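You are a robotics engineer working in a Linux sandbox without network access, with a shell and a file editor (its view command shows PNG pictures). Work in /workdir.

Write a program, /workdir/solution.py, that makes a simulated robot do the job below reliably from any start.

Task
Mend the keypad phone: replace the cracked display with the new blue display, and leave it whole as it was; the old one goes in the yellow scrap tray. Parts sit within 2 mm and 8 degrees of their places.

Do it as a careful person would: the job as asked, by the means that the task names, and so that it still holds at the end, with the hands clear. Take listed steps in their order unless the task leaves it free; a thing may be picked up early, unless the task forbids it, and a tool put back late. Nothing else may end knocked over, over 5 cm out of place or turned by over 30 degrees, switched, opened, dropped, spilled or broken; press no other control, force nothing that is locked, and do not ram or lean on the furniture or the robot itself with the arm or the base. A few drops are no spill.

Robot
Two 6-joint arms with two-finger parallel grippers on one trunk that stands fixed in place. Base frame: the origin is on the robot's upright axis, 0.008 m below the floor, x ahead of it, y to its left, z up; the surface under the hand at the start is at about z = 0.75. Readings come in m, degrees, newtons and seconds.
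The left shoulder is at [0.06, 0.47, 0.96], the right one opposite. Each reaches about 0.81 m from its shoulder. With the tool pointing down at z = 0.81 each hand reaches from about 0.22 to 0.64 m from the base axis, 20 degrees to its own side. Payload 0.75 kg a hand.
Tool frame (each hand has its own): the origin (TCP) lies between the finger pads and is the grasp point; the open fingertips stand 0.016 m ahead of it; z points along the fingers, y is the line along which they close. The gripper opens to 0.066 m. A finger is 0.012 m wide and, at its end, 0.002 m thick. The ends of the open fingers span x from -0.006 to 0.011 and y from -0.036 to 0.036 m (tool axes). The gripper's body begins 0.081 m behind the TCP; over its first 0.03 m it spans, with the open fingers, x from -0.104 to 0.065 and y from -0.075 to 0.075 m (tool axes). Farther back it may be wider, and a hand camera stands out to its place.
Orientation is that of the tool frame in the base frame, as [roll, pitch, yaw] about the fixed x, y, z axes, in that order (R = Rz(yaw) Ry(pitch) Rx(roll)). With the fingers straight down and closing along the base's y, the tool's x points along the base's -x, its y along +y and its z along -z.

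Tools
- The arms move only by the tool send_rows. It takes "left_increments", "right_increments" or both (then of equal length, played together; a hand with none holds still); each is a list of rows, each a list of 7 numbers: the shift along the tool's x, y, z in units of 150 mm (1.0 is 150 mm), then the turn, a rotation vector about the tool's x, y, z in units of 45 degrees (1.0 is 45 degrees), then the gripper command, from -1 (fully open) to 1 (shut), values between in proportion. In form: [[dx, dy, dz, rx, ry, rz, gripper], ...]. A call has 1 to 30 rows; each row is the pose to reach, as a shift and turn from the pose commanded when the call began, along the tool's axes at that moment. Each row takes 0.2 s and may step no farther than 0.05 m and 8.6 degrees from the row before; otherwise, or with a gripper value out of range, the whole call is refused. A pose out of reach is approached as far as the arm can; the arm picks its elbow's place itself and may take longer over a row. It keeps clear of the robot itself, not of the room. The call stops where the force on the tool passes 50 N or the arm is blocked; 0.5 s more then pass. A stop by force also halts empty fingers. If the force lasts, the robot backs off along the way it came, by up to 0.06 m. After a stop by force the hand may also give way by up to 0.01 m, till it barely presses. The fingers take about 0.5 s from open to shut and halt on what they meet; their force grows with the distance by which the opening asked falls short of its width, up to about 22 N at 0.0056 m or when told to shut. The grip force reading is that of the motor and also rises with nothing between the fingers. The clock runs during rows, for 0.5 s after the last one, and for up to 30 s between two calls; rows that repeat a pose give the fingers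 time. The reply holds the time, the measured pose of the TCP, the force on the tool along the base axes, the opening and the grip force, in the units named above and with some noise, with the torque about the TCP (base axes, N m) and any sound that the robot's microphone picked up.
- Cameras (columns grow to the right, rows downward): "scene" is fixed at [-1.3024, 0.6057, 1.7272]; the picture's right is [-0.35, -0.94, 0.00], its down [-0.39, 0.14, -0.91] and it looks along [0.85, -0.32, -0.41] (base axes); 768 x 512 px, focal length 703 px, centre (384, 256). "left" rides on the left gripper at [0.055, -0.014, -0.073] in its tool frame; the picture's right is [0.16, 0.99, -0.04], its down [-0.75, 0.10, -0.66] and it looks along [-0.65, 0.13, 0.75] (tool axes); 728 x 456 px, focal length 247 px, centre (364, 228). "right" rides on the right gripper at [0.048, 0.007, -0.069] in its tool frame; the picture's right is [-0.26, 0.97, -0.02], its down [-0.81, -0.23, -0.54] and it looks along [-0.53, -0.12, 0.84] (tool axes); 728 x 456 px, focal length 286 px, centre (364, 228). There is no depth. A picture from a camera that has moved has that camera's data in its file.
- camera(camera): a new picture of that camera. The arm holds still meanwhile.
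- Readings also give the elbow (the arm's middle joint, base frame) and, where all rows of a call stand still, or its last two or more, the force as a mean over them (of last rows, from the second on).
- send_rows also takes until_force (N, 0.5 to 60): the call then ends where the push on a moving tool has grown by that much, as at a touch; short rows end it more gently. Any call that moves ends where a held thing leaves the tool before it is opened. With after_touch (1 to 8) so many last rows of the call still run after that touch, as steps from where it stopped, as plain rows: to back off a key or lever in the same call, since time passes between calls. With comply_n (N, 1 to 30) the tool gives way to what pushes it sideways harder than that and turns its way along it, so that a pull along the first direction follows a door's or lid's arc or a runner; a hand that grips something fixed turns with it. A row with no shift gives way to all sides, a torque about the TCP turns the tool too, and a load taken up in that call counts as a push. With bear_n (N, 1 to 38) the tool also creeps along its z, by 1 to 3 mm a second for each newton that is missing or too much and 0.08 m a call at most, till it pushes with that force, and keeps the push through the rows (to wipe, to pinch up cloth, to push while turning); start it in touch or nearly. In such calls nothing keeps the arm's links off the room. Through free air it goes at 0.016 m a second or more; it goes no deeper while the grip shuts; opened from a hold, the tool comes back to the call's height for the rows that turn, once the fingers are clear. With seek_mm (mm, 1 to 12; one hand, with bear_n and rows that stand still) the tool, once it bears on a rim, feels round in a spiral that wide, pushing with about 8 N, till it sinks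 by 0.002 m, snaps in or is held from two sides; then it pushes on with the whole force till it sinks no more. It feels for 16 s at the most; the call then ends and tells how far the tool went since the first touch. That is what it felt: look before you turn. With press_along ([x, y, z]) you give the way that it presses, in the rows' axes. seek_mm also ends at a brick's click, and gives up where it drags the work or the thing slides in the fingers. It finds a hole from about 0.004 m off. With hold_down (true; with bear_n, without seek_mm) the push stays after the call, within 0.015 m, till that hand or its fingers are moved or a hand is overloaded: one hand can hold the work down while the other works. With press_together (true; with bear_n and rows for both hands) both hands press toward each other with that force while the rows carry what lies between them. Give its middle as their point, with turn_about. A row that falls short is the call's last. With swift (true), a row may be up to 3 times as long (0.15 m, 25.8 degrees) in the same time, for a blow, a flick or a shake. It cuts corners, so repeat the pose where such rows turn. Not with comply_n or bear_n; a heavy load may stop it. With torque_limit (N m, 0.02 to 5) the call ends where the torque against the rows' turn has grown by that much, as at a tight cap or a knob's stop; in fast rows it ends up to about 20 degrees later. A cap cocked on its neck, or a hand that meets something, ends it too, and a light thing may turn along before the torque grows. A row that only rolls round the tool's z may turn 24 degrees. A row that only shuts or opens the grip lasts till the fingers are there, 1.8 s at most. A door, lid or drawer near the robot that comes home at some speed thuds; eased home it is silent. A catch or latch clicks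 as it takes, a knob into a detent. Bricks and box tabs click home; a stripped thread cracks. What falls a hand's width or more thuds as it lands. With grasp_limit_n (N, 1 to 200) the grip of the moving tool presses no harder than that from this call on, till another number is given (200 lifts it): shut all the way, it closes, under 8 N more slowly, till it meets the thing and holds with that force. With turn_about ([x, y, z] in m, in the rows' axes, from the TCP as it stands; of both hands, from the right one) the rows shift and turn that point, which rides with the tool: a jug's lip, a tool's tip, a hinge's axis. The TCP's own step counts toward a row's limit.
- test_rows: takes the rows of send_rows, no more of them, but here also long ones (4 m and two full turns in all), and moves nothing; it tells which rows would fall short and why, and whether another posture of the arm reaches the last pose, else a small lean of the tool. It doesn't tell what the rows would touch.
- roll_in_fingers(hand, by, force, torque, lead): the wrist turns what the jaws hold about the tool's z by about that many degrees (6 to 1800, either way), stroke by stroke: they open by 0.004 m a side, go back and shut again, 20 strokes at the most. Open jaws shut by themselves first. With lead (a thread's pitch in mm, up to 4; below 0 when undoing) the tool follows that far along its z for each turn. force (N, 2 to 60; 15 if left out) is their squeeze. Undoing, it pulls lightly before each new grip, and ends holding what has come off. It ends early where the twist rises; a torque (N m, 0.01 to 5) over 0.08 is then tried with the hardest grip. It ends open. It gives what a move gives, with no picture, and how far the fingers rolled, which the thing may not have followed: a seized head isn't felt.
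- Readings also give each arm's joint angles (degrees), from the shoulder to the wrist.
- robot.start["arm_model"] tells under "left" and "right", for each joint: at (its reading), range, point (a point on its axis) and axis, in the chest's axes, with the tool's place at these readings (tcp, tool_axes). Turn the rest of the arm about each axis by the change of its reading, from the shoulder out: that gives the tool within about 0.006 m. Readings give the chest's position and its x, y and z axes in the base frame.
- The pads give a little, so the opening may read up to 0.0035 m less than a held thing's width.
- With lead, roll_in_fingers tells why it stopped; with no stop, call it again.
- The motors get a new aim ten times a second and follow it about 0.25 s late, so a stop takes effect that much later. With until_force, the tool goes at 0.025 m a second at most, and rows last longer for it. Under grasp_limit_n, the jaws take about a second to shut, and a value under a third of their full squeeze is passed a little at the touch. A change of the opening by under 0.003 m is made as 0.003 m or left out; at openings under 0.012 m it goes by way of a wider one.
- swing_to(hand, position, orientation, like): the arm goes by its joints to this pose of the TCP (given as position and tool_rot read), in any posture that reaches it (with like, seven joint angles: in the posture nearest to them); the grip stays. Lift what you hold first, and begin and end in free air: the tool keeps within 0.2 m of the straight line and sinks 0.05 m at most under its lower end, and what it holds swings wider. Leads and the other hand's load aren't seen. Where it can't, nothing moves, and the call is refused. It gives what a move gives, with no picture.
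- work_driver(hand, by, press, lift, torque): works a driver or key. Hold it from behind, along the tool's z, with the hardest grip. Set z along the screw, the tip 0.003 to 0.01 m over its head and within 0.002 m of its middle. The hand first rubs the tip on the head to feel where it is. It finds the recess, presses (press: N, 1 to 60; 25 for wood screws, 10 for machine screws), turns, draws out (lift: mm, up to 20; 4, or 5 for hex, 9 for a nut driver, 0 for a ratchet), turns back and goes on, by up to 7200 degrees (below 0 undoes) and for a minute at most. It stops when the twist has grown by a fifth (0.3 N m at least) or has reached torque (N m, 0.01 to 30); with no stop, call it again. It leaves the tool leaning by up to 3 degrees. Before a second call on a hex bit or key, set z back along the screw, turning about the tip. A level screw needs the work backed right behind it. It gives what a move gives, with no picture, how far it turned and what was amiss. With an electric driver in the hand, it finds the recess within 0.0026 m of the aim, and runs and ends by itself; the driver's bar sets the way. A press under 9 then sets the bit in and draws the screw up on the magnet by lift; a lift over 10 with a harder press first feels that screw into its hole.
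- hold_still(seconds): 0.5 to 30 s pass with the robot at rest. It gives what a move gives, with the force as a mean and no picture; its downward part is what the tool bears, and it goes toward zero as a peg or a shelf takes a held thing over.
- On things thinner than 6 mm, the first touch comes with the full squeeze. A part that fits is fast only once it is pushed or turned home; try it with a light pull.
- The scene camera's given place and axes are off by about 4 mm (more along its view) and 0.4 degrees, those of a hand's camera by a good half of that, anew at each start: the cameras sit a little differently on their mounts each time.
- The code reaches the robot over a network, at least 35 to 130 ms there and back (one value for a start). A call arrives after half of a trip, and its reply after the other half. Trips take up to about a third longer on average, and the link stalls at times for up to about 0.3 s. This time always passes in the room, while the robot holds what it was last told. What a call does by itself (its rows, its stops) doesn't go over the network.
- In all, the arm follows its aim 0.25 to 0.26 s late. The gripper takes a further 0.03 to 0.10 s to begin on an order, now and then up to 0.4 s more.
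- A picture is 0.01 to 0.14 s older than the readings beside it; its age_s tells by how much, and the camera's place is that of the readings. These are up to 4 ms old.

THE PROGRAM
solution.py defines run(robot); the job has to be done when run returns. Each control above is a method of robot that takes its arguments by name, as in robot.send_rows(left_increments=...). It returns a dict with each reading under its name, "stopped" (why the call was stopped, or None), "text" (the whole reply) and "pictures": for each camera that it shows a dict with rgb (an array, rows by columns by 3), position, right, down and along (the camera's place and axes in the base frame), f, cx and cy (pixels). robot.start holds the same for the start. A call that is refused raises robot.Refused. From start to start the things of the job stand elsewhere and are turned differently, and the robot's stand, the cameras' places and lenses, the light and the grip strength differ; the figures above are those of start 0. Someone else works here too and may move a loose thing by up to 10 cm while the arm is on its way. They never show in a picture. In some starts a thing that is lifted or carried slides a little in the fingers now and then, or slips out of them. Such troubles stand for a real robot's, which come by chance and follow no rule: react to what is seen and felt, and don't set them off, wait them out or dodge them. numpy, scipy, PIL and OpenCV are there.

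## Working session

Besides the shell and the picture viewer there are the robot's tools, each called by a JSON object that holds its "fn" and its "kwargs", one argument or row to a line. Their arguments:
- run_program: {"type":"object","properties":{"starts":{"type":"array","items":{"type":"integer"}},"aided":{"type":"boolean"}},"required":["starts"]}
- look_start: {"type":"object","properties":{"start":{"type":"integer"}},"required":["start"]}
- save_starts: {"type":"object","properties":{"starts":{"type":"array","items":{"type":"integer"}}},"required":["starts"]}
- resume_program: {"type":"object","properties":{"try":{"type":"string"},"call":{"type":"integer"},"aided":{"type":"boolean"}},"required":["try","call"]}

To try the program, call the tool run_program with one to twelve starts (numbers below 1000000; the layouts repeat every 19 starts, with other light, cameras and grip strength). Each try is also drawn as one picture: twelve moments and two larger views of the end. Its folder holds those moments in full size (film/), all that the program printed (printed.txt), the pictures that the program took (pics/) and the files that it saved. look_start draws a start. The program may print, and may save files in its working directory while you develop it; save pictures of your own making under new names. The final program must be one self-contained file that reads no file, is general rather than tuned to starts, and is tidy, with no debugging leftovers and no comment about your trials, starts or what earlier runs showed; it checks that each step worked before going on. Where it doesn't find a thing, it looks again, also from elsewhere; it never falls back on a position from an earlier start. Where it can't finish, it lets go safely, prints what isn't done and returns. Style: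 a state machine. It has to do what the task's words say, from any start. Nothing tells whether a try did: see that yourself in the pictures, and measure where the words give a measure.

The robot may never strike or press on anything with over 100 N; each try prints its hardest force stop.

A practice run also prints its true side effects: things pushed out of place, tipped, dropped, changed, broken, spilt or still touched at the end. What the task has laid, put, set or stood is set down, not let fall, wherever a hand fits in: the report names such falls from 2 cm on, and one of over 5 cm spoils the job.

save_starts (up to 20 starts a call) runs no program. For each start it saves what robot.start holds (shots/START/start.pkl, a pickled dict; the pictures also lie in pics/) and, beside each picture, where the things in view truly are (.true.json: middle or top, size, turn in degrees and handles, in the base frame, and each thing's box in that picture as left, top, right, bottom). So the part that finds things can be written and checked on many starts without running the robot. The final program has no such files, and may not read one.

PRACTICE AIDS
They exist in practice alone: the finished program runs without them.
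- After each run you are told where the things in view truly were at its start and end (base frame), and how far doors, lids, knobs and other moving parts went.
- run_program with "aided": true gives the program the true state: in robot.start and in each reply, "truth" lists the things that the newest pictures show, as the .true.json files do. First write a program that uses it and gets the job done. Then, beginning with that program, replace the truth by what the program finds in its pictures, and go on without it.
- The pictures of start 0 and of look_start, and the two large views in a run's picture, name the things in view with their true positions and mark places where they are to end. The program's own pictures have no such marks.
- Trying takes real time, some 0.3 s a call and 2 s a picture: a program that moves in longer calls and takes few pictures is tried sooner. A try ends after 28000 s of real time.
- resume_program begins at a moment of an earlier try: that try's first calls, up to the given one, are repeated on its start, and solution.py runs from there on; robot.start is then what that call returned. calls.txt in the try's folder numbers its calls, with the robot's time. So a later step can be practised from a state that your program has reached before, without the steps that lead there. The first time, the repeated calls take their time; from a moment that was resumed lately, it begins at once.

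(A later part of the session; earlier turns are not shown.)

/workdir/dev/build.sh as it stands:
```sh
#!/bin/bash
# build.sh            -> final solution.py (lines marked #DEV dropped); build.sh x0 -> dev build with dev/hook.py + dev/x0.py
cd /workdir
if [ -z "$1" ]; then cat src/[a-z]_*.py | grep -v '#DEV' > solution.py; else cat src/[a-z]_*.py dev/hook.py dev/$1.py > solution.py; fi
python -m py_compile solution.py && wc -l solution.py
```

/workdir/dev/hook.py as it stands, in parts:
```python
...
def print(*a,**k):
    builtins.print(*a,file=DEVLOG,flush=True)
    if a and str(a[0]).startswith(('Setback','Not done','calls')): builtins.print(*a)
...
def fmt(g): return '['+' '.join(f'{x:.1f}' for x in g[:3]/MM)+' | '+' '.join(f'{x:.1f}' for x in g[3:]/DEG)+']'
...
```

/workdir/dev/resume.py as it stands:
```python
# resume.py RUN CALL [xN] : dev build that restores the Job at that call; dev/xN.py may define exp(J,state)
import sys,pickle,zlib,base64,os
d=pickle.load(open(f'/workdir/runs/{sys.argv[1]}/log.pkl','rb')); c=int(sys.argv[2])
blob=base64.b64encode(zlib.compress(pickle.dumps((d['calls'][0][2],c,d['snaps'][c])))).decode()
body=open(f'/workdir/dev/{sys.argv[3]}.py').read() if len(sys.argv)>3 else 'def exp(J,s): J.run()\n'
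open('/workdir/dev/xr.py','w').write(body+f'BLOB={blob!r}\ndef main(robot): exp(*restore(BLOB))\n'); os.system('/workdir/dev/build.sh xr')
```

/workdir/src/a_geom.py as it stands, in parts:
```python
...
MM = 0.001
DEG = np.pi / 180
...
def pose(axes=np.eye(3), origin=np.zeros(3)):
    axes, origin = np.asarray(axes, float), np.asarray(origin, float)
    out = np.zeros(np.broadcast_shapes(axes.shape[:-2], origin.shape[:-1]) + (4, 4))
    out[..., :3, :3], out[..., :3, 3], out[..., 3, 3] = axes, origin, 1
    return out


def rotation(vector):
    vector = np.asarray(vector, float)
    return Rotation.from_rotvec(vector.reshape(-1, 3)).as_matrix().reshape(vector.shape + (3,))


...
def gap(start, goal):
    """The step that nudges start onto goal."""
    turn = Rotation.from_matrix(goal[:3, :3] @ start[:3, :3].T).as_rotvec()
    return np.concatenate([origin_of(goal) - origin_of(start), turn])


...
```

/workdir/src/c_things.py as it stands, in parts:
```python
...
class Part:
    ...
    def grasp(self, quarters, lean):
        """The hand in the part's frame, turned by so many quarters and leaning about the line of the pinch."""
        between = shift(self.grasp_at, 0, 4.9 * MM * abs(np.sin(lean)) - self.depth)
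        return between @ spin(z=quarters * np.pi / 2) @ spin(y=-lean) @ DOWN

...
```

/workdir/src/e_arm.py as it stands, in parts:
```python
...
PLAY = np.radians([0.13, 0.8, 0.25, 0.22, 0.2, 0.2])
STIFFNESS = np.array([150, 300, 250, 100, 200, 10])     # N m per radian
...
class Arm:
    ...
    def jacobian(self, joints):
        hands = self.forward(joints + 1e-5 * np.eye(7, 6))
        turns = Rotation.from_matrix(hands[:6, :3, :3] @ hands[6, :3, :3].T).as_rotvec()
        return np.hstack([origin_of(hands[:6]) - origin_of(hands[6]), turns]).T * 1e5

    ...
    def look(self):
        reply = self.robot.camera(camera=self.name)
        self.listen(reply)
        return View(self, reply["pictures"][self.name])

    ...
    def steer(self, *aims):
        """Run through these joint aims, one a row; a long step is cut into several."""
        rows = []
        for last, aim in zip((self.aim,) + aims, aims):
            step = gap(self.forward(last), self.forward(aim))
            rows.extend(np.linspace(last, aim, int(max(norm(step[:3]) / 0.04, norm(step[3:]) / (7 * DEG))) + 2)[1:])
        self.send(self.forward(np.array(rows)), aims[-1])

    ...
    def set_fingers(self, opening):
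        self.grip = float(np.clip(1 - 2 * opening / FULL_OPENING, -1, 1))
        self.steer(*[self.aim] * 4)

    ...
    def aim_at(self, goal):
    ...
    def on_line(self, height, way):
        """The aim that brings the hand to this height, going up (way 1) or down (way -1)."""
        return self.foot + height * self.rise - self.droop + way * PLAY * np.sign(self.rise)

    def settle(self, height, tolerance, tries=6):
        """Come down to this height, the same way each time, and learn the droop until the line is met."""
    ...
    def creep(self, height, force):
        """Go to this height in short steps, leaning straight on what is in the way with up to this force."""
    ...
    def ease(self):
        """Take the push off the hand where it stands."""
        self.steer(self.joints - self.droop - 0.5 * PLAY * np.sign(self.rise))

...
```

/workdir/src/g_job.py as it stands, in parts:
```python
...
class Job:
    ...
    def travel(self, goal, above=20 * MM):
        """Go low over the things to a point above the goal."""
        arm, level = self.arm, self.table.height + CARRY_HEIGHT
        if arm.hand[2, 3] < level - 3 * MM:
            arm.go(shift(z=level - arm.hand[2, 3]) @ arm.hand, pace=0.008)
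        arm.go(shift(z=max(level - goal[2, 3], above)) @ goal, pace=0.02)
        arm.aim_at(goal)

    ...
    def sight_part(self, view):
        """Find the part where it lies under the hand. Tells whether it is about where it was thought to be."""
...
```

{"fn": "run_program", "kwargs": {
  "starts": [3,100,101,102,103,104,105,106],
  "aided": true
}}

```text
start 3: the program ran to its end; ended at 890 s after 699 calls; force stops 0; side effects: none; picture: runs/030_start3/film.png
truly, at the start (base frame, m): new blue display middle [0.397, -0.268, 0.699], turned -62.0 degrees; white keypad middle [0.409, -0.084, 0.705], turned -96.0 degrees; keypad phone body middle [0.437, -0.087, 0.698], turned -96.0 degrees; red front cover middle [0.437, -0.087, 0.705], turned -96.0 degrees; cracked display middle [0.457, -0.09, 0.703], turned -96.0 degrees; scrap top [0.494, 0.075, 0.689], turned -98.0 degrees; spare part board middle [0.397, -0.265, 0.691], turned -85.0 degrees; yellow scrap tray middle [0.494, 0.075, 0.695], turned -98.0 degrees; brass thumb nut middle [0.379, 0.289, 0.698], turned -103.0 degrees; yellow screen adapter middle [0.446, 0.274, 0.7], turned -103.0 degrees; leaflet middle [0.687, -0.082, 0.802], turned -99.0 degrees; blue processor board middle [0.518, 0.258, 0.698], turned -103.0 degrees; fixture parts board middle [0.454, 0.308, 0.691], turned -103.0 degrees; brass thumb nut middle [0.393, 0.355, 0.698], turned -103.0 degrees; red power adapter middle [0.461, 0.34, 0.7], turned -103.0 degrees; green radio board middle [0.532, 0.324, 0.698], turned -103.0 degrees
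truly, at the end (base frame, m): new blue display middle [0.457, -0.09, 0.703], turned -97.0 degrees; white keypad middle [0.409, -0.084, 0.705], turned -97.0 degrees; keypad phone body middle [0.437, -0.087, 0.698], turned -96.0 degrees; steel display clamp middle [0.46, -0.09, 0.704], turned -97.0 degrees; red front cover middle [0.437, -0.087, 0.705], turned -96.0 degrees; cracked display middle [0.496, 0.073, 0.691], turned -113.0 degrees; scrap top [0.494, 0.075, 0.689], turned -98.0 degrees; brass thumb nut middle [0.393, 0.355, 0.698], turned -103.0 degrees; brass thumb nut middle [0.379, 0.289, 0.698], turned -103.0 degrees; spare part board middle [0.397, -0.265, 0.691], turned -85.0 degrees; red power adapter middle [0.461, 0.34, 0.7], turned -103.0 degrees; yellow screen adapter middle [0.446, 0.274, 0.7], turned -103.0 degrees; fixture parts board middle [0.454, 0.308, 0.691], turned -103.0 degrees; green radio board middle [0.532, 0.324, 0.698], turned -103.0 degrees; blue processor board middle [0.518, 0.258, 0.698], turned -103.0 degrees; board test fixture middle [0.522, 0.456, 0.708], turned -96.0 degrees
Setback: the left arm was stopped: stopped in row 6 (left hand): the held thing left the tool; the commanded pose is now the measured one
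Setback: the keypad sits askew
calls 700 pictures 74 real s 620

start 100: the program ran to its end; ended at 592 s after 490 calls; force stops 0; side effects: none; picture: runs/030_start100/film.png
truly, at the start (base frame, m): new blue display middle [0.442, -0.316, 0.77], turned -106.0 degrees; white keypad middle [0.388, -0.109, 0.779], turned -92.0 degrees; keypad phone body middle [0.419, -0.11, 0.771], turned -92.0 degrees; steel display clamp middle [0.444, -0.11, 0.778], turned -92.0 degrees; red front cover middle [0.419, -0.11, 0.78], turned -92.0 degrees; cracked display middle [0.441, -0.11, 0.777], turned -92.0 degrees; scrap top [0.473, 0.061, 0.758], turned -75.0 degrees; spare part board middle [0.447, -0.315, 0.761], turned -111.0 degrees; leaflet middle [0.643, -0.206, 0.899], turned -91.0 degrees; yellow scrap tray middle [0.473, 0.061, 0.766], turned -75.0 degrees; brass thumb nut middle [0.364, 0.277, 0.769], turned -89.0 degrees; yellow screen adapter middle [0.442, 0.278, 0.772], turned -89.0 degrees; brass thumb nut middle [0.362, 0.357, 0.769], turned -89.0 degrees; fixture parts board middle [0.441, 0.319, 0.761], turned -89.0 degrees; blue processor board middle [0.525, 0.28, 0.769], turned -89.0 degrees; red power adapter middle [0.441, 0.358, 0.772], turned -89.0 degrees
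truly, at the end (base frame, m): new blue display middle [0.442, -0.11, 0.777], turned -92.0 degrees; white keypad middle [0.387, -0.109, 0.779], turned -92.0 degrees; keypad phone body middle [0.419, -0.11, 0.771], turned -92.0 degrees; steel display clamp middle [0.444, -0.11, 0.778], turned -92.0 degrees; red front cover middle [0.419, -0.11, 0.78], turned -92.0 degrees; cracked display middle [0.473, 0.06, 0.761], turned -90.0 degrees; scrap top [0.473, 0.06, 0.758], turned -75.0 degrees; red power adapter middle [0.441, 0.358, 0.772], turned -89.0 degrees; yellow screen adapter middle [0.442, 0.278, 0.772], turned -89.0 degrees; fixture parts board middle [0.441, 0.319, 0.761], turned -89.0 degrees; spare part board middle [0.447, -0.315, 0.761], turned -111.0 degrees; board test fixture middle [0.444, 0.502, 0.782], turned -93.0 degrees; green radio board middle [0.523, 0.36, 0.769], turned -89.0 degrees; blue processor board middle [0.525, 0.28, 0.769], turned -89.0 degrees; leaflet middle [0.643, -0.206, 0.899], turned -91.0 degrees; black nest plate middle [0.362, 0.693, 0.77], turned -92.0 degrees
calls 491 pictures 58 real s 400

start 101: the program ran to its end; ended at 970 s after 765 calls; force stops 0; side effects: none; picture: runs/030_start101/film.png
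truly, at the start (base frame, m): new blue display middle [0.333, -0.042, 0.676], turned -117.0 degrees; white keypad middle [0.335, 0.093, 0.682], turned -88.0 degrees; keypad phone body middle [0.362, 0.094, 0.674], turned -88.0 degrees; steel display clamp middle [0.385, 0.095, 0.681], turned -88.0 degrees; red front cover middle [0.362, 0.094, 0.683], turned -88.0 degrees; cracked display middle [0.383, 0.095, 0.68], turned -88.0 degrees; scrap top [0.366, 0.276, 0.665], turned -85.0 degrees; spare part board middle [0.339, -0.043, 0.667], turned -102.0 degrees; leaflet middle [0.544, -0.026, 0.786], turned -88.0 degrees; blue processor board middle [0.385, 0.481, 0.675], turned -88.0 degrees; yellow scrap tray middle [0.366, 0.276, 0.672], turned -85.0 degrees; yellow screen adapter middle [0.314, 0.479, 0.676], turned -88.0 degrees; green radio board middle [0.383, 0.552, 0.675], turned -88.0 degrees; fixture parts board middle [0.312, 0.515, 0.667], turned -88.0 degrees; red power adapter middle [0.311, 0.55, 0.676], turned -88.0 degrees
truly, at the end (base frame, m): new blue display middle [0.383, 0.102, 0.673], turned -89.0 degrees; gold mesh receiver middle [0.414, 0.098, 0.675], turned -88.0 degrees; keypad phone body middle [0.446, 0.261, 0.665], turned -82.0 degrees; steel display clamp middle [0.39, 0.097, 0.677], turned -88.0 degrees; red front cover middle [0.259, 0.189, 0.665], turned -90.0 degrees; cracked display middle [0.351, 0.278, 0.667], turned -100.0 degrees; scrap top [0.349, 0.279, 0.665], turned -95.0 degrees; yellow scrap tray middle [0.349, 0.279, 0.672], turned -95.0 degrees; yellow screen adapter middle [0.314, 0.479, 0.676], turned -88.0 degrees; blue processor board middle [0.385, 0.481, 0.675], turned -88.0 degrees; fixture parts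 board middle [0.312, 0.515, 0.667], turned -88.0 degrees; red power adapter middle [0.311, 0.55, 0.676], turned -88.0 degrees; green radio board middle [0.383, 0.552, 0.675], turned -88.0 degrees; spare part board middle [0.339, -0.043, 0.667], turned -102.0 degrees; board test fixture middle [0.334, 0.686, 0.685], turned -68.0 degrees; leaflet middle [0.544, -0.026, 0.786], turned -88.0 degrees
Setback: something is in the way of the display clamp
Setback: something is in the way of the display clamp
Setback: something is in the way of the display clamp
Setback: the cracked display is not where it was
Setback: the cracked display is not where it was
Setback: the display clamp is not in its seat
Setback: the display clamp sits askew
Setback: the display clamp doesn't come off
Setback: the display clamp is not in its seat
Setback: the display clamp doesn't click home
Setback: the display clamp doesn't click home
Setback: the display clamp doesn't come off
Setback: the display clamp doesn't come off
Setback: the display clamp doesn't come off
Not done: display clamp in the phone; keypad in the phone; front cover in the phone
calls 766 pictures 110 real s 684

start 102: the program ran to its end; ended at 492 s after 362 calls; force stops 0; side effects: kp cracked on the floor; kp cracked was dropped, not set down; picture: runs/030_start102/film.png
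truly, at the start (base frame, m): new blue display middle [0.404, -0.278, 0.714], turned 137.0 degrees; white keypad middle [0.444, -0.082, 0.72], turned -89.0 degrees; keypad phone body middle [0.472, -0.082, 0.713], turned -89.0 degrees; steel display clamp middle [0.495, -0.081, 0.719], turned -89.0 degrees; red front cover middle [0.472, -0.082, 0.72], turned -89.0 degrees; cracked display middle [0.492, -0.081, 0.718], turned -89.0 degrees; scrap top [0.488, 0.056, 0.703], turned -100.0 degrees; spare part board middle [0.408, -0.282, 0.705], turned -55.0 degrees; yellow scrap tray middle [0.488, 0.056, 0.71], turned -100.0 degrees; brass thumb nut middle [0.387, 0.255, 0.714], turned -88.0 degrees; yellow screen adapter middle [0.461, 0.257, 0.715], turned -88.0 degrees; brass thumb nut middle [0.384, 0.332, 0.714], turned -88.0 degrees; fixture parts board middle [0.46, 0.296, 0.706], turned -88.0 degrees; blue processor board middle [0.539, 0.259, 0.714], turned -88.0 degrees; red power adapter middle [0.459, 0.334, 0.715], turned -88.0 degrees; green radio board middle [0.536, 0.336, 0.714], turned -88.0 degrees
truly, at the end (base frame, m): new blue display middle [0.404, -0.278, 0.714], turned 137.0 degrees; gold mesh receiver middle [0.368, -0.175, 0.703], turned -91.0 degrees; white keypad middle [0.359, -0.109, 0.704], turned -91.0 degrees; keypad phone body middle [0.472, -0.082, 0.712], turned -89.0 degrees; steel display clamp middle [0.344, -0.174, 0.702], turned -91.0 degrees; red front cover middle [0.437, -0.18, 0.703], turned -91.0 degrees; cracked display middle [0.301, -0.562, 0.007], turned 158.0 degrees; scrap top [0.488, 0.056, 0.703], turned -100.0 degrees; brass thumb nut middle [0.384, 0.332, 0.714], turned -88.0 degrees; brass thumb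 nut middle [0.387, 0.255, 0.714], turned -88.0 degrees; red power adapter middle [0.459, 0.334, 0.715], turned -88.0 degrees; spare part board middle [0.408, -0.282, 0.705], turned -55.0 degrees; yellow screen adapter middle [0.461, 0.257, 0.715], turned -88.0 degrees; fixture parts board middle [0.46, 0.296, 0.706], turned -88.0 degrees; green radio board middle [0.536, 0.336, 0.714], turned -88.0 degrees; board test fixture middle [0.478, 0.485, 0.724], turned -98.0 degrees
Setback: the fingers didn't get hold of the keypad
Setback: the cracked display is not where it was
Setback: the cracked display is not where it was
Setback: the cracked display is not where it was
Setback: the cracked display is not where it was
Setback: the cracked display is not where it was
Setback: the cracked display is not where it was
Setback: the cracked display is not where it was
Setback: the cracked display is not where it was
Setback: the cracked display is not where it was
Not done: cracked display in the scrap tray; new display in the phone; display clamp in the phone; keypad in the phone; front cover in the phone
calls 363 pictures 77 real s 342

start 103: the program ran to its end; ended at 668 s after 523 calls; force stops 0; side effects: none; picture: runs/030_start103/film.png
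truly, at the start (base frame, m): new blue display middle [0.455, -0.248, 0.731], turned 53.0 degrees; white keypad middle [0.379, -0.068, 0.74], turned -93.0 degrees; keypad phone body middle [0.41, -0.069, 0.732], turned -93.0 degrees; steel display clamp middle [0.435, -0.071, 0.74], turned -93.0 degrees; red front cover middle [0.41, -0.069, 0.741], turned -93.0 degrees; cracked display middle [0.432, -0.071, 0.738], turned -93.0 degrees; scrap top [0.436, 0.105, 0.72], turned -108.0 degrees; spare part board middle [0.457, -0.246, 0.722], turned -132.0 degrees; yellow scrap tray middle [0.436, 0.105, 0.727], turned -108.0 degrees; brass thumb nut middle [0.347, 0.355, 0.731], turned -72.0 degrees; yellow screen adapter middle [0.419, 0.379, 0.733], turned -72.0 degrees; leaflet middle [0.735, -0.018, 0.863], turned -94.0 degrees; brass thumb nut middle [0.323, 0.427, 0.731], turned -72.0 degrees; fixture parts board middle [0.407, 0.416, 0.722], turned -72.0 degrees
truly, at the end (base frame, m): new blue display middle [0.432, -0.071, 0.738], turned -93.0 degrees; white keypad middle [0.379, -0.068, 0.74], turned -92.0 degrees; keypad phone body middle [0.41, -0.069, 0.732], turned -93.0 degrees; steel display clamp middle [0.435, -0.071, 0.74], turned -93.0 degrees; red front cover middle [0.41, -0.069, 0.741], turned -93.0 degrees; cracked display middle [0.435, 0.105, 0.723], turned -106.0 degrees; scrap top [0.436, 0.105, 0.72], turned -108.0 degrees; brass thumb nut middle [0.347, 0.355, 0.731], turned -72.0 degrees; fixture parts board middle [0.407, 0.416, 0.722], turned -72.0 degrees; green radio board middle [0.472, 0.477, 0.732], turned -72.0 degrees; spare part board middle [0.457, -0.246, 0.722], turned -132.0 degrees; yellow scrap tray middle [0.436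, 0.105, 0.727], turned -108.0 degrees; board test fixture middle [0.422, 0.601, 0.743], turned -77.0 degrees
calls 524 pictures 59 real s 438

start 104: the program ran to its end; ended at 394 s after 330 calls; force stops 0; side effects: none; picture: runs/030_start104/film.png
truly, at the start (base frame, m): new blue display middle [0.415, -0.138, 0.719], turned 141.0 degrees; white keypad middle [0.399, 0.03, 0.725], turned -86.0 degrees; keypad phone body middle [0.427, 0.032, 0.717], turned -86.0 degrees; steel display clamp middle [0.45, 0.034, 0.724], turned -86.0 degrees; red front cover middle [0.427, 0.032, 0.726], turned -86.0 degrees; cracked display middle [0.448, 0.034, 0.723], turned -86.0 degrees; scrap top [0.456, 0.226, 0.707], turned -66.0 degrees; spare part board middle [0.415, -0.141, 0.71], turned -43.0 degrees; yellow scrap tray middle [0.456, 0.226, 0.714], turned -66.0 degrees; yellow screen adapter middle [0.349, 0.433, 0.72], turned -101.0 degrees; leaflet middle [0.683, 0.138, 0.832], turned -88.0 degrees; blue processor board middle [0.427, 0.417, 0.718], turned -101.0 degrees; brass thumb nut middle [0.275, 0.448, 0.718], turned -101.0 degrees
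truly, at the end (base frame, m): new blue display middle [0.415, -0.138, 0.719], turned 141.0 degrees; gold mesh receiver middle [0.351, 0.328, 0.715], turned -90.0 degrees; white keypad middle [0.289, 0.06, 0.708], turned -89.0 degrees; keypad phone body middle [0.304, 0.328, 0.707], turned -90.0 degrees; steel display clamp middle [0.327, 0.328, 0.714], turned -90.0 degrees; red front cover middle [0.36, 0.129, 0.707], turned -90.0 degrees; cracked display middle [0.325, 0.328, 0.713], turned -90.0 degrees; scrap top [0.456, 0.226, 0.707], turned -66.0 degrees; yellow screen adapter middle [0.349, 0.433, 0.72], turned -101.0 degrees; brass thumb nut middle [0.275, 0.448, 0.718], turned -101.0 degrees; blue processor board middle [0.427, 0.417, 0.718], turned -101.0 degrees; fixture parts board middle [0.356, 0.469, 0.71], turned -101.0 degrees; red power adapter middle [0.363, 0.503, 0.72], turned -101.0 degrees; green radio board middle [0.441, 0.487, 0.718], turned -101.0 degrees; yellow scrap tray middle [0.456, 0.226, 0.714], turned -66.0 degrees; spare part board middle [0.415, -0.141, 0.71], turned -43.0 degrees
Setback: the fingers didn't get hold of the display clamp
Setback: something is in the way of the display clamp
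Setback: something is in the way of the display clamp
Setback: something is in the way of the display clamp
Setback: something is in the way of the display clamp
Setback: something is in the way of the display clamp
Setback: something is in the way of the display clamp
Setback: something is in the way of the display clamp
Not done: display clamp on the table; cracked display in the scrap tray; new display in the phone; display clamp in the phone; keypad in the phone; front cover in the phone
calls 331 pictures 45 real s 320

start 105: the program ran to its end; ended at 1161 s after 852 calls; force stops 0; side effects: none; picture: runs/030_start105/film.png
truly, at the start (base frame, m): new blue display middle [0.411, -0.204, 0.747], turned -132.0 degrees; white keypad middle [0.383, 0.057, 0.754], turned -92.0 degrees; keypad phone body middle [0.415, 0.055, 0.745], turned -92.0 degrees; steel display clamp middle [0.441, 0.054, 0.753], turned -92.0 degrees; red front cover middle [0.415, 0.055, 0.755], turned -92.0 degrees; cracked display middle [0.439, 0.054, 0.751], turned -92.0 degrees; scrap top [0.458, 0.266, 0.735], turned -83.0 degrees; spare part board middle [0.408, -0.201, 0.737], turned -117.0 degrees; yellow scrap tray middle [0.458, 0.266, 0.743], turned -83.0 degrees; brass thumb nut middle [0.361, 0.479, 0.746], turned -71.0 degrees; yellow screen adapter middle [0.438, 0.506, 0.748], turned -71.0 degrees; leaflet middle [0.742, 0.151, 0.866], turned -84.0 degrees; brass thumb nut middle [0.334, 0.556, 0.746], turned -71.0 degrees; fixture parts board middle [0.424, 0.546, 0.737], turned -71.0 degrees
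truly, at the end (base frame, m): new blue display middle [0.439, 0.054, 0.751], turned -92.0 degrees; white keypad middle [0.383, 0.056, 0.754], turned -92.0 degrees; keypad phone body middle [0.415, 0.055, 0.745], turned -92.0 degrees; steel display clamp middle [0.442, 0.054, 0.753], turned -92.0 degrees; red front cover middle [0.415, 0.055, 0.755], turned -92.0 degrees; cracked display middle [0.452, 0.265, 0.738], turned -82.0 degrees; scrap top [0.458, 0.266, 0.735], turned -83.0 degrees; yellow scrap tray middle [0.458, 0.266, 0.743], turned -83.0 degrees; yellow screen adapter middle [0.438, 0.506, 0.748], turned -71.0 degrees; spare part board middle [0.408, -0.201, 0.737], turned -117.0 degrees; brass thumb nut middle [0.334, 0.556, 0.746], turned -71.0 degrees; fixture parts board middle [0.424, 0.546, 0.737], turned -71.0 degrees; red power adapter middle [0.411, 0.583, 0.748], turned -71.0 degrees; blue processor board middle [0.518, 0.535, 0.746], turned -71.0 degrees; green radio board middle [0.491, 0.611, 0.746], turned -71.0 degrees
Setback: the left arm was stopped: stopped in row 11 (left hand): the held thing left the tool; the commanded pose is now the measured one
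Setback: the keypad sits askew
Setback: the keypad sits askew
Setback: the left arm was stopped: stopped in row 1 (left hand): the held thing left the tool; the commanded pose is now the measured one
calls 853 pictures 95 real s 786

start 106: the program ran to its end; ended at 239 s after 151 calls; force stops 0; side effects: none; picture: runs/030_start106/film.png
truly, at the start (base frame, m): new blue display middle [0.435, -0.274, 0.695], turned -69.0 degrees; white keypad middle [0.477, -0.105, 0.701], turned -89.0 degrees; keypad phone body middle [0.506, -0.104, 0.694], turned -89.0 degrees; steel display clamp middle [0.53, -0.104, 0.7], turned -89.0 degrees; red front cover middle [0.506, -0.104, 0.702], turned -89.0 degrees; cracked display middle [0.528, -0.104, 0.699], turned -89.0 degrees; scrap top [0.523, 0.074, 0.684], turned -92.0 degrees; yellow scrap tray middle [0.523, 0.074, 0.691], turned -92.0 degrees; yellow screen adapter middle [0.446, 0.26, 0.697], turned -104.0 degrees; brass thumb nut middle [0.378, 0.277, 0.695], turned -104.0 degrees; blue processor board middle [0.518, 0.242, 0.696], turned -104.0 degrees; fixture parts board middle [0.455, 0.296, 0.687], turned -104.0 degrees; red power adapter middle [0.464, 0.33, 0.697], turned -104.0 degrees; spare part board middle [0.44, -0.274, 0.687], turned -58.0 degrees; brass thumb nut middle [0.396, 0.347, 0.695], turned -104.0 degrees; green radio board middle [0.536, 0.312, 0.696], turned -104.0 degrees
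truly, at the end (base frame, m): new blue display middle [0.435, -0.274, 0.695], turned -69.0 degrees; white keypad middle [0.633, -0.393, 0.692], turned 0.0 degrees; keypad phone body middle [0.633, -0.364, 0.685], turned 0.0 degrees; red front cover middle [0.633, -0.364, 0.693], turned 0.0 degrees; cracked display middle [0.633, -0.342, 0.69], turned 0.0 degrees; scrap top [0.523, 0.074, 0.684], turned -92.0 degrees; brass thumb nut middle [0.396, 0.347, 0.695], turned -104.0 degrees; brass thumb nut middle [0.378, 0.277, 0.695], turned -104.0 degrees; spare part board middle [0.44, -0.274, 0.687], turned -58.0 degrees; red power adapter middle [0.464, 0.33, 0.697], turned -104.0 degrees; yellow screen adapter middle [0.446, 0.26, 0.697], turned -104.0 degrees; fixture parts board middle [0.455, 0.296, 0.687], turned -104.0 degrees; green radio board middle [0.536, 0.312, 0.696], turned -104.0 degrees; blue processor board middle [0.518, 0.242, 0.696], turned -104.0 degrees; board test fixture middle [0.526, 0.489, 0.706], turned -89.0 degrees; black nest plate middle [0.385, 0.634, 0.695], turned -77.0 degrees
Setback: something is in the way of the front cover
Setback: something is in the way of the front cover
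Setback: something is in the way of the front cover
Setback: something is in the way of the front cover
Setback: something is in the way of the front cover
Setback: something is in the way of the front cover
Setback: there is no room for the front cover on the table
Setback: there is no room for the front cover on the table
Setback: there is no room for the front cover on the table
Not done: front cover on the table; keypad on the table; display clamp on the table; cracked display in the scrap tray; new display in the phone; display clamp in the phone; keypad in the phone; front cover in the phone
calls 152 pictures 32 real s 217
```

```bash
cd /workdir; for s in 3 100 101 102 103 104 105 106; do echo == $s; grep -v '^        \.' runs/030_start$s/dev.txt | sed -n '1,/GRIP cracked/p' | awk '/ PULL | BRACE /{p=1} /LIFT|RECOVER/{p=0} p||/heard/' | cut -c1-120 | head -24; done
```

```text
== 3
#72 PULL front cover
      #74 heard pop stopped None [[2.0, 2.4, -5.8]]
    #78 held [0.9 -0.4 -0.2 | 0.2 0.2 0.0] view 0.69 match 0.99
    #78 body [0.3 -0.1 0.3 | 0.1 -0.1 -0.0] view 0.60 match 0.75
    apart [0.7 0.5 3.6 | -0.4 0.1 -0.1] height 4.9
      truth keypad phone body [0.437, -0.087, 0.698] -96.0 0 [0.694, 0.702]
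#160 PULL display clamp
      #163 heard pop stopped None [[2.6, 2.6, -8.8]]
    #169 held [0.1 -0.3 -0.0 | 0.1 -0.5 -0.1] view 0.90 match 0.88
    #169 body [1.1 0.1 3.5 | 0.2 -0.2 -0.1] view 0.31 match 0.97
    apart [-0.1 0.1 -0.0 | -0.4 -0.4 0.1] height 5.1
      truth keypad phone body [0.437, -0.087, 0.702] -96.0 0 [0.698, 0.707]
      #178 heard snap stopped None [[-2.2, -2.6, 16.7]]
#184 BRACE display clamp
    brace (-20, -50, 20) 9.144144571513927 [ 70.19  65.67  62.52 -74.13  38.02 124.46]
    helper [0.6 -2.1 4.7 | 0.3 -0.5 -0.9] [ 0.1  2.  15.8]
      #213 heard pop stopped None [None]
#229 PULL display clamp
    #235 held [0.3 -0.1 1.5 | -0.3 0.1 -0.1] view 0.90 match 0.86
    #235 body [0.5 -0.3 -0.5 | 0.3 -0.3 -0.1] view 0.29 match 1.00
    apart [0.4 -0.0 5.2 | -0.9 -0.0 0.1] height 4.2
      truth keypad phone body [0.437, -0.087, 0.698] -96.0 0 [0.694, 0.702]
== 100
      #67 heard pop stopped None [[-2.7, -3.9, 1.0]]
#67 PULL front cover
    #72 held [0.6 -0.0 -1.0 | 0.1 0.1 0.1] view 0.76 match 0.97
    #72 body [0.7 -0.4 -0.8 | -0.0 -0.1 0.0] view 0.85 match 0.92
    apart [0.3 0.8 4.1 | -0.2 0.2 0.1] height 4.7
      truth keypad phone body [0.419, -0.11, 0.771] -92.0 0 [0.766, 0.775]
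#147 PULL display clamp
      #149 heard pop stopped None [[2.8, 3.0, -3.5]]
    #156 held [0.2 -0.1 0.2 | 0.3 -0.2 0.0] view 0.90 match 0.94
    #156 body [0.9 -0.2 -1.0 | 0.4 -0.3 -0.0] view 0.51 match 0.97
    apart [0.9 2.3 5.9 | -0.3 -0.1 -0.0] height 6.0
      truth keypad phone body [0.419, -0.11, 0.771] -92.0 0 [0.766, 0.775]
== 101
#69 PULL front cover
      #70 heard pop stopped None [[1.0, -3.6, 3.5]]
    #76 held [0.5 0.2 0.3 | -0.5 0.3 0.0] view 0.69 match 0.96
    #76 body [0.4 0.7 -1.0 | -0.0 0.0 0.0] view 0.60 match 0.89
    apart [0.1 0.1 4.3 | 0.2 0.2 0.2] height 4.3
      truth keypad phone body [0.362, 0.094, 0.674] -88.0 0 [0.67, 0.679]
#153 PULL display clamp
      #158 heard pop stopped None [[2.0, -3.0, -10.0]]
    #161 held [0.0 0.4 0.3 | -0.4 0.7 0.1] view 0.86 match 0.90
    #161 body [0.1 -0.6 6.0 | 0.2 0.1 -0.2] view 0.26 match 0.23
    apart [2.3 -1.2 5.7 | -0.5 0.6 -0.0] height 7.4
      truth keypad phone body [0.364, 0.093, 0.682] -88.0 1 [0.677, 0.687]
      #186 heard pop stopped None [None]
== 102
#62 PULL front cover
      #63 heard pop, pop stopped None [[-2.0, -2.8, 9.4]]
      #64 heard snap stopped None [[1.2, 1.3, -1.9]]
    #69 held [0.0 0.2 -0.8 | -0.0 0.3 0.1] view 0.93 match 0.93
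    #69 body [0.7 -0.2 -1.3 | 0.2 0.0 -0.1] view 1.00 match 0.97
    apart [1.5 1.4 4.5 | -0.5 0.1 0.1] height 5.0
      truth keypad phone body [0.472, -0.082, 0.712] -89.0 0 [0.708, 0.716]
#174 PULL display clamp
      #180 heard pop stopped None [[4.7, 3.5, -10.2]]
    #181 held [0.3 0.1 -0.7 | 0.4 -0.2 -0.0] view 0.84 match 0.74
    #181 body [0.8 -0.3 -3.9 | -0.1 -0.3 0.1] view 0.86 match 0.98
    apart [4.1 2.6 11.6 | 0.9 -1.1 -0.1] height 12.0
      truth keypad phone body [0.472, -0.082, 0.712] -89.0 0 [0.708, 0.716]
== 103
#67 PULL front cover
      #68 heard pop stopped None [[1.1, 1.9, 4.7]]
    #72 held [-0.1 0.3 -0.1 | 0.2 0.0 0.1] view 0.82 match 1.00
    #72 body [0.7 -0.4 -0.6 | 0.0 -0.1 0.0] view 1.00 match 0.92
    apart [0.5 -0.3 3.4 | -0.0 -0.1 0.1] height 4.2
      truth keypad phone body [0.41, -0.069, 0.732] -93.0 0 [0.727, 0.737]
#165 PULL display clamp
      #168 heard pop stopped None [[0.0, 0.8, -4.4]]
    #171 held [0.1 -0.0 0.0 | 0.2 -0.2 0.0] view 0.90 match 0.98
    #171 body [1.2 -0.1 -0.6 | 0.2 -0.3 0.0] view 0.66 match 0.93
    apart [0.4 0.2 4.5 | -0.3 -0.0 0.0] height 4.5
      truth keypad phone body [0.41, -0.069, 0.732] -93.0 0 [0.727, 0.737]
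== 104
#71 PULL front cover
      #74 heard pop stopped None [[0.9, -0.7, -6.4]]
    #77 held [0.4 0.1 0.0 | -0.0 0.4 -0.1] view 0.77 match 0.99
    #77 body [0.4 -0.1 -0.9 | -0.0 -0.1 -0.1] view 0.82 match 0.73
    apart [1.5 -1.7 5.6 | -0.2 0.1 0.1] height 6.1
      truth keypad phone body [0.427, 0.032, 0.717] -86.0 0 [0.713, 0.721]
#179 PULL display clamp
      #180 heard pop stopped None [[1.7, -1.5, 6.1]]
    #191 held [0.1 0.0 0.2 | 0.1 1.0 0.1] view 0.88 match 0.99
    #191 body [0.9 -0.7 3.9 | -0.1 0.5 -0.1] view 0.51 match 0.89
    apart [0.0 0.1 -0.3 | 0.2 0.1 0.1] height 4.5
      truth keypad phone body [0.427, 0.032, 0.722] -86.0 1 [0.717, 0.727]
#209 BRACE display clamp
    brace (30, -50, 20) 5.960781133160363 [  65.85   52.14   89.42 -102.26   27.17  107.67]
    helper [0.5 0.5 3.7 | -0.1 -0.4 0.2] [-0.8 -0.3 15.5]
#261 PULL display clamp
    #262 held [-0.2 -0.0 1.1 | 0.3 -4.9 0.0] view 0.88 match 0.99
    #262 body [0.7 0.5 1.8 | 0.0 -0.9 0.4] view 0.51 match 0.97
    apart [-0.5 -0.1 2.3 | 0.2 -3.4 -0.3] height 4.0
      truth keypad phone body [0.427, 0.033, 0.721] -86.0 4 [0.713, 0.729]
== 105
#67 PULL front cover
      #68 heard pop, pop stopped None [[-1.9, 0.5, -0.3]]
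    #69 held [0.4 0.2 0.1 | 0.2 0.4 -0.0] view 0.69 match 1.00
    #69 body [0.5 -0.6 0.8 | -0.1 -0.1 0.0] view 0.60 match 0.67
    apart [1.7 -1.0 4.0 | 0.3 0.3 0.1] height 4.9
      truth keypad phone body [0.415, 0.055, 0.745] -92.0 0 [0.741, 0.75]
      #70 heard snap stopped None [None]
      #147 heard pop stopped None [[-0.1, 0.6, 1.9]]
#147 PULL display clamp
    #155 held [-0.9 -0.6 0.2 | -0.1 -0.2 -0.1] view 0.89 match 0.95
    #155 body [1.2 -0.3 -1.4 | -0.1 -0.0 0.1] view 0.26 match 0.95
    apart [0.7 -0.8 6.4 | 0.3 -0.4 -0.1] height 6.4
      truth keypad phone body [0.415, 0.055, 0.745] -92.0 0 [0.741, 0.75]
== 106
#62 PULL front cover
      #64 heard pop stopped None [[2.8, 2.9, -4.9]]
    #74 held [-0.2 -0.2 -0.4 | 0.2 0.2 0.0] view 0.73 match 0.91
    #74 body [-0.0 -0.7 1.7 | 0.0 -0.0 -0.4] view 0.68 match 0.07
    apart [2.8 2.4 7.0 | 0.1 -0.6 -0.1] height 8.4
      truth keypad phone body [0.51, -0.102, 0.703] -90.0 1 [0.698, 0.708]
```

```bash
cd /workdir; grep -v '^        \.' runs/030_start102/dev.txt | sed -n '/GRIP keypad/,$p' | cut -c1-130 | head -75
```

```text
#88 GRIP keypad
    #92 take [0.2 -0.4 -0.4 | -0.0 -0.5 -0.2] view 1.00 match 0.93
    #97 take [0.4 -0.1 -0.3 | 0.3 -0.8 0.1] view 1.00 match 0.93
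    #97 body [0.2 -0.3 0.4 | 0.1 -0.3 0.1] view 1.00 match 0.69
    was [0.7 -0.5 -0.8 | 0.0 0.0 -0.0]
    width 44.9 for 36.8 [-0.7 0.1 -2.2 | 0.4 -0.1 0.2]
Setback: the fingers didn't get hold of the keypad
#111 RECOVER keypad
#112 PLAN keypad
    right cost 21.5 yaw 0 lean 0 State.PARK
#112 GRIP keypad
    #116 take [-0.1 -0.0 -0.5 | 0.5 -1.1 0.1] view 1.00 match 0.97
    #119 take [-0.0 0.1 0.7 | 0.7 -0.6 -0.1] view 1.00 match 0.97
    #119 body [0.0 -0.2 0.4 | 0.2 -0.3 0.1] view 1.00 match 0.69
    was [0.5 -0.4 -0.6 | 0.0 0.0 -0.1]
    width 36.0 for 36.8 [-1.4 0.4 -1.1 | 0.1 0.3 0.2]
#128 LIFT keypad
#139 PARK keypad
    spot [ 348.   -100.    709.05] yaw 0 cost 1.1 margin 16
    #142 held [-0.0 0.5 0.0 | 0.3 -0.0 0.2] view 1.00 match 0.90
    touch [1.1 0.4 1.4 | 0.2 -0.1 0.1] [-0.9 -1.2 13.8]
#152 NEXT keypad
#152 PLAN display clamp
    right cost 13.5 yaw 0 lean 8 State.PARK
#152 GRIP display clamp
    #156 take [0.6 -0.2 0.6 | 0.4 -0.2 0.0] view 1.00 match 0.77
    #163 take [-0.3 -0.2 -0.3 | 0.5 -0.3 0.1] view 1.00 match 0.79
    #167 body [0.6 -0.5 -0.2 | -0.3 0.1 0.0] view 0.92 match 0.97
    was [-0.3 0.0 0.5 | 0.3 -0.1 0.1]
    width 38.3 for 38.6 [-0.3 0.1 -0.7 | 0.1 -0.0 0.2]
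#174 PULL display clamp
      #180 heard pop stopped None [[4.7, 3.5, -10.2]]
    #181 held [0.3 0.1 -0.7 | 0.4 -0.2 -0.0] view 0.84 match 0.74
    #181 body [0.8 -0.3 -3.9 | -0.1 -0.3 0.1] view 0.86 match 0.98
    apart [4.1 2.6 11.6 | 0.9 -1.1 -0.1] height 12.0
      truth keypad phone body [0.472, -0.082, 0.712] -89.0 0 [0.708, 0.716]
#181 LIFT display clamp
#181 PARK display clamp
    spot [ 332.   -164.    705.04] yaw 0 cost 1.4 margin 16
    #184 held [0.2 0.0 -0.3 | -0.2 -0.2 -0.1] view 0.85 match 0.68
    touch [0.2 -0.6 -1.1 | 0.1 0.1 0.0] [-1.  -1.4  5.8]
#200 NEXT display clamp
#200 PLAN cracked display
    right cost 1.6 yaw 0 lean 8 State.SCRAP
#200 GRIP cracked display
    #204 take [0.7 -0.1 0.9 | 0.7 -0.4 0.1] view 1.00 match 0.99
    #212 take [-0.2 -0.1 -0.5 | 0.7 -0.4 -0.0] view 1.00 match 0.96
    #212 body [0.6 -0.5 0.1 | -0.2 -0.2 0.0] view 0.93 match 0.98
    was [-0.1 0.3 0.3 | 0.2 0.2 0.0]
    width 32.7 for 33.3 [-1.2 -0.1 -1.7 | -0.0 0.1 -0.1]
#221 LIFT cracked display
#230 SCRAP cracked display
    #234 held [0.4 -0.1 -0.4 | -0.1 -0.4 -0.4] view 0.73 match 0.63
    tray [ 267.82 -454.05  704.23] 66
    #236 held [0.1 -0.0 -0.3 | 0.1 0.2 -0.1] view 0.73 match 0.89
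    tray [ 266.15 -542.85  704.23] -52
    #238 held [0.1 -0.0 -0.1 | -0.1 -0.1 0.1] view 0.74 match 0.89
    tray [ 263.15 -522.4   704.23] -69
    #240 held [-0.3 0.2 0.6 | 0.2 0.6 -0.1] view 0.72 match 0.51
    tray [ 266.24 -499.88  704.23] 1
    touch [0.7 -0.5 -7.7 | -0.1 -0.2 -0.2] [-0.9  0.3  2.1]
      #255 heard thud, thud stopped None [[-1.0, -0.4, 0.6]]
    #257 take [0.0 0.0 0.0 | 0.0 0.0 0.0] view 1.00 match 0.00
Setback: the cracked display is not where it was
#257 RECOVER cracked display
#258 PLAN cracked display
    right cost 2.0 yaw 0 lean 0 State.SCRAP
#258 GRIP cracked display
    #262 take [0.0 0.0 0.0 | 0.0 0.0 0.0] view 1.00 match 0.00
Setback: the cracked display is not where it was
#262 RECOVER cracked display
#263 SEARCH cracked display
    tray [ 375.88 -462.72  704.23] -8
      glass 0.03 1.07 match 0.66 cracked display
      glass 0.09 -0.14 match 0.63 cracked display
```

```bash
cd /workdir
cat > dev/x7.py <<'EOF'
def exp(J,s):
    a=J.arm; p=J.part
    def zs(): a.look(); return np.array([REC.T[n]['centre'] for n in('keypad phone body',{J.cover:'red front cover',J.clamp:'steel display clamp'}[p])]).ravel()/MM
    def tq(): return REC.calls[-1][2].get(a.name+'_torque')
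    J.travel(p.frame@J.grasp,0.035); a.set_fingers(J.width+0.014); J.sight_part(a.look()); a.aim_at(p.frame@J.grasp); a.settle(0.012,0.8*MM); J.sight_part(a.look())
    z0=zs()
    for side in (1,-1,1):
        G=J.grasp.copy()
        if p is J.cover:
            G=pose(rotation([side*10*DEG,0,0])@G[:3,:3],[G[0,3],0,-14.5*MM*J.scale[2]+J.width/2*np.sin(10*DEG)])
        else: G[2,3]=-p.seat[2,3]
        a.set_fingers(J.width+(0.014 if p is J.cover else 0.004)); a.aim_at(p.frame@G); a.settle(-G[2,3]+0.006,0.6*MM)
        a.creep(0 if p is J.cover else -0.002,6); print('down',fmt(gap(a.goal,a.hand)),a.force); a.sounds.clear(); a.set_fingers(0); print('shut',a.sounds,a.opening,J.width,fmt(gap(a.goal,a.hand)),a.force,tq())
        a.aim_at(a.hand); q0=a.joints; Jc=a.jacobian(q0); R=p.frame[:3,:3]
        for k in np.linspace(0,1.5,16):
            if a.sounds: break
            t=Jc.T@np.r_[0,0,-6,R@[side*k,0,0]]
            a.steer(q0-a.droop+np.clip(3*t/STIFFNESS,-PLAY,PLAY)+t/STIFFNESS)
            print('   k %.1f'%k,a.sounds,a.force,tq(),fmt(gap(a.goal,a.hand)),a.opening)
        print('after',zs()-z0)
        a.steer(a.on_line(0,0)); a.set_fingers(J.width+0.012); print('opened',a.sounds,zs()-z0)
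        a.aim_at(p.frame@J.grasp); a.settle(0.008,0.6*MM,3); a.creep(0,5); a.set_fingers(0); a.aim_at(a.hand); print('regrip',a.sounds)
        a.creep(0.003,20); print('lifted',a.sounds,zs()-z0)
        a.sounds.clear(); a.creep(-0.003,28); print('pressed',a.sounds,fmt(gap(a.goal,a.hand)),a.force); a.ease(); a.set_fingers(J.width+0.012); print('end',a.sounds,zs()-z0)
EOF
for s in 106 101 104 3; do grep "GRIP front\|GRIP display" runs/030_start$s/dev.txt | head -3 | tr '\n' ' '; echo; done; python dev/resume.py 030_start106 49 x7
```

```text
#49 GRIP front cover 
#54 GRIP front cover #135 GRIP display clamp #312 GRIP display clamp 
#53 GRIP front cover #145 GRIP display clamp #163 GRIP display clamp 
#53 GRIP front cover #147 GRIP display clamp #436 GRIP display clamp 
1445 solution.py
```

{"fn": "resume_program", "kwargs": {
  "try": "030_start106",
  "call": 49,
  "aided": true
}}

```text
start 106: the program ran to its end; ended at 80 s after 0 calls; force stops 0; side effects: none; picture: runs/031_start106/film.png
truly, at the start (base frame, m): new blue display middle [0.435, -0.274, 0.695], turned -69.0 degrees; white keypad middle [0.477, -0.105, 0.701], turned -89.0 degrees; keypad phone body middle [0.506, -0.104, 0.694], turned -89.0 degrees; steel display clamp middle [0.53, -0.104, 0.7], turned -89.0 degrees; red front cover middle [0.506, -0.104, 0.702], turned -89.0 degrees; cracked display middle [0.528, -0.104, 0.699], turned -89.0 degrees; scrap top [0.523, 0.074, 0.684], turned -92.0 degrees; yellow scrap tray middle [0.523, 0.074, 0.691], turned -92.0 degrees; yellow screen adapter middle [0.446, 0.26, 0.697], turned -104.0 degrees; brass thumb nut middle [0.378, 0.277, 0.695], turned -104.0 degrees; blue processor board middle [0.518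, 0.242, 0.696], turned -104.0 degrees; fixture parts board middle [0.455, 0.296, 0.687], turned -104.0 degrees; red power adapter middle [0.464, 0.33, 0.697], turned -104.0 degrees; spare part board middle [0.44, -0.274, 0.687], turned -58.0 degrees; brass thumb nut middle [0.396, 0.347, 0.695], turned -104.0 degrees; green radio board middle [0.536, 0.312, 0.696], turned -104.0 degrees
truly, at the end (base frame, m): new blue display middle [0.435, -0.274, 0.695], turned -69.0 degrees; white keypad middle [0.477, -0.105, 0.701], turned -89.0 degrees; keypad phone body middle [0.506, -0.104, 0.694], turned -89.0 degrees; red front cover middle [0.506, -0.104, 0.702], turned -89.0 degrees; cracked display middle [0.528, -0.104, 0.699], turned -89.0 degrees; scrap top [0.523, 0.074, 0.684], turned -92.0 degrees; brass thumb nut middle [0.396, 0.347, 0.695], turned -104.0 degrees; brass thumb nut middle [0.378, 0.277, 0.695], turned -104.0 degrees; spare part board middle [0.44, -0.274, 0.687], turned -58.0 degrees; red power adapter middle [0.464, 0.33, 0.697], turned -104.0 degrees; yellow screen adapter middle [0.446, 0.26, 0.697], turned -104.0 degrees; fixture parts board middle [0.455, 0.296, 0.687], turned -104.0 degrees; green radio board middle [0.536, 0.312, 0.696], turned -104.0 degrees; blue processor board middle [0.518, 0.242, 0.696], turned -104.0 degrees; board test fixture middle [0.526, 0.489, 0.706], turned -89.0 degrees; black nest plate middle [0.385, 0.634, 0.695], turned -77.0 degrees
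Traceback (most recent call last):
  File "solution.py", line 1415, in run
    try: main(REC)
         ~~~~^^^^^
  File "solution.py", line 1445, in main
    def main(robot): exp(*restore(BLOB))
                     ~~~^^^^^^^^^^^^^^^^
  File "solution.py", line 1424, in exp
    J.travel(p.frame@J.grasp,0.035); a.set_fingers(J.width+0.014); J.sight_part(a.look()); a.aim_at(p.frame@J.grasp); a.settle(0.012,0.8*MM); J.sight_part(a.look())
             ~~~~~~~^~~~~~~~
ValueError: matmul: Input operand 1 does not have enough dimensions (has 0, gufunc core with signature (n?,k),(k,m?)->(n?,m?) requires 1)
calls 50 pictures 0 real s 0
```

```bash
cd /workdir; d=$(ls -d runs/* | tail -1); echo $d; grep -v '^        \.' $d/dev.txt | cut -c1-130
```

```text
runs/031_start106
calls 50 pictures 0 real s 0
```

```bash
cd /workdir; sed -i 's/^    a=J.arm; p=J.part$/    while s is not State.GRIP: s=getattr(J,s.name.lower())()\n    a=J.arm; p=J.part/' dev/x7.py; python dev/resume.py 030_start106 49 x7
```

```text
1446 solution.py
```

{"fn": "resume_program", "kwargs": {
  "try": "030_start106",
  "call": 49,
  "aided": true
}}

```text
start 106: the program ran to its end; ended at 277 s after 169 calls; force stops 0; side effects: the hand isn't clear of kp clamp; picture: runs/032_start106/film.png
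truly, at the start (base frame, m): new blue display middle [0.435, -0.274, 0.695], turned -69.0 degrees; white keypad middle [0.477, -0.105, 0.701], turned -89.0 degrees; keypad phone body middle [0.506, -0.104, 0.694], turned -89.0 degrees; steel display clamp middle [0.53, -0.104, 0.7], turned -89.0 degrees; red front cover middle [0.506, -0.104, 0.702], turned -89.0 degrees; cracked display middle [0.528, -0.104, 0.699], turned -89.0 degrees; scrap top [0.523, 0.074, 0.684], turned -92.0 degrees; yellow scrap tray middle [0.523, 0.074, 0.691], turned -92.0 degrees; yellow screen adapter middle [0.446, 0.26, 0.697], turned -104.0 degrees; brass thumb nut middle [0.378, 0.277, 0.695], turned -104.0 degrees; blue processor board middle [0.518, 0.242, 0.696], turned -104.0 degrees; fixture parts board middle [0.455, 0.296, 0.687], turned -104.0 degrees; red power adapter middle [0.464, 0.33, 0.697], turned -104.0 degrees; spare part board middle [0.44, -0.274, 0.687], turned -58.0 degrees; brass thumb nut middle [0.396, 0.347, 0.695], turned -104.0 degrees; green radio board middle [0.536, 0.312, 0.696], turned -104.0 degrees
truly, at the end (base frame, m): new blue display middle [0.435, -0.274, 0.695], turned -69.0 degrees; white keypad middle [0.478, -0.105, 0.701], turned -89.0 degrees; keypad phone body middle [0.507, -0.104, 0.694], turned -89.0 degrees; steel display clamp middle [0.531, -0.104, 0.7], turned -89.0 degrees; red front cover middle [0.507, -0.104, 0.701], turned -89.0 degrees; cracked display middle [0.529, -0.104, 0.699], turned -89.0 degrees; scrap top [0.523, 0.074, 0.684], turned -92.0 degrees; yellow scrap tray middle [0.523, 0.074, 0.691], turned -92.0 degrees; spare part board middle [0.44, -0.274, 0.687], turned -58.0 degrees; leaflet middle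 [0.73, -0.043, 0.809], turned -77.0 degrees; brass thumb nut middle [0.396, 0.347, 0.695], turned -104.0 degrees; brass thumb nut middle [0.378, 0.277, 0.695], turned -104.0 degrees; red power adapter middle [0.464, 0.33, 0.697], turned -104.0 degrees; yellow screen adapter middle [0.446, 0.26, 0.697], turned -104.0 degrees; fixture parts board middle [0.455, 0.296, 0.687], turned -104.0 degrees; green radio board middle [0.536, 0.312, 0.696], turned -104.0 degrees
calls 219 pictures 15 real s 169
```

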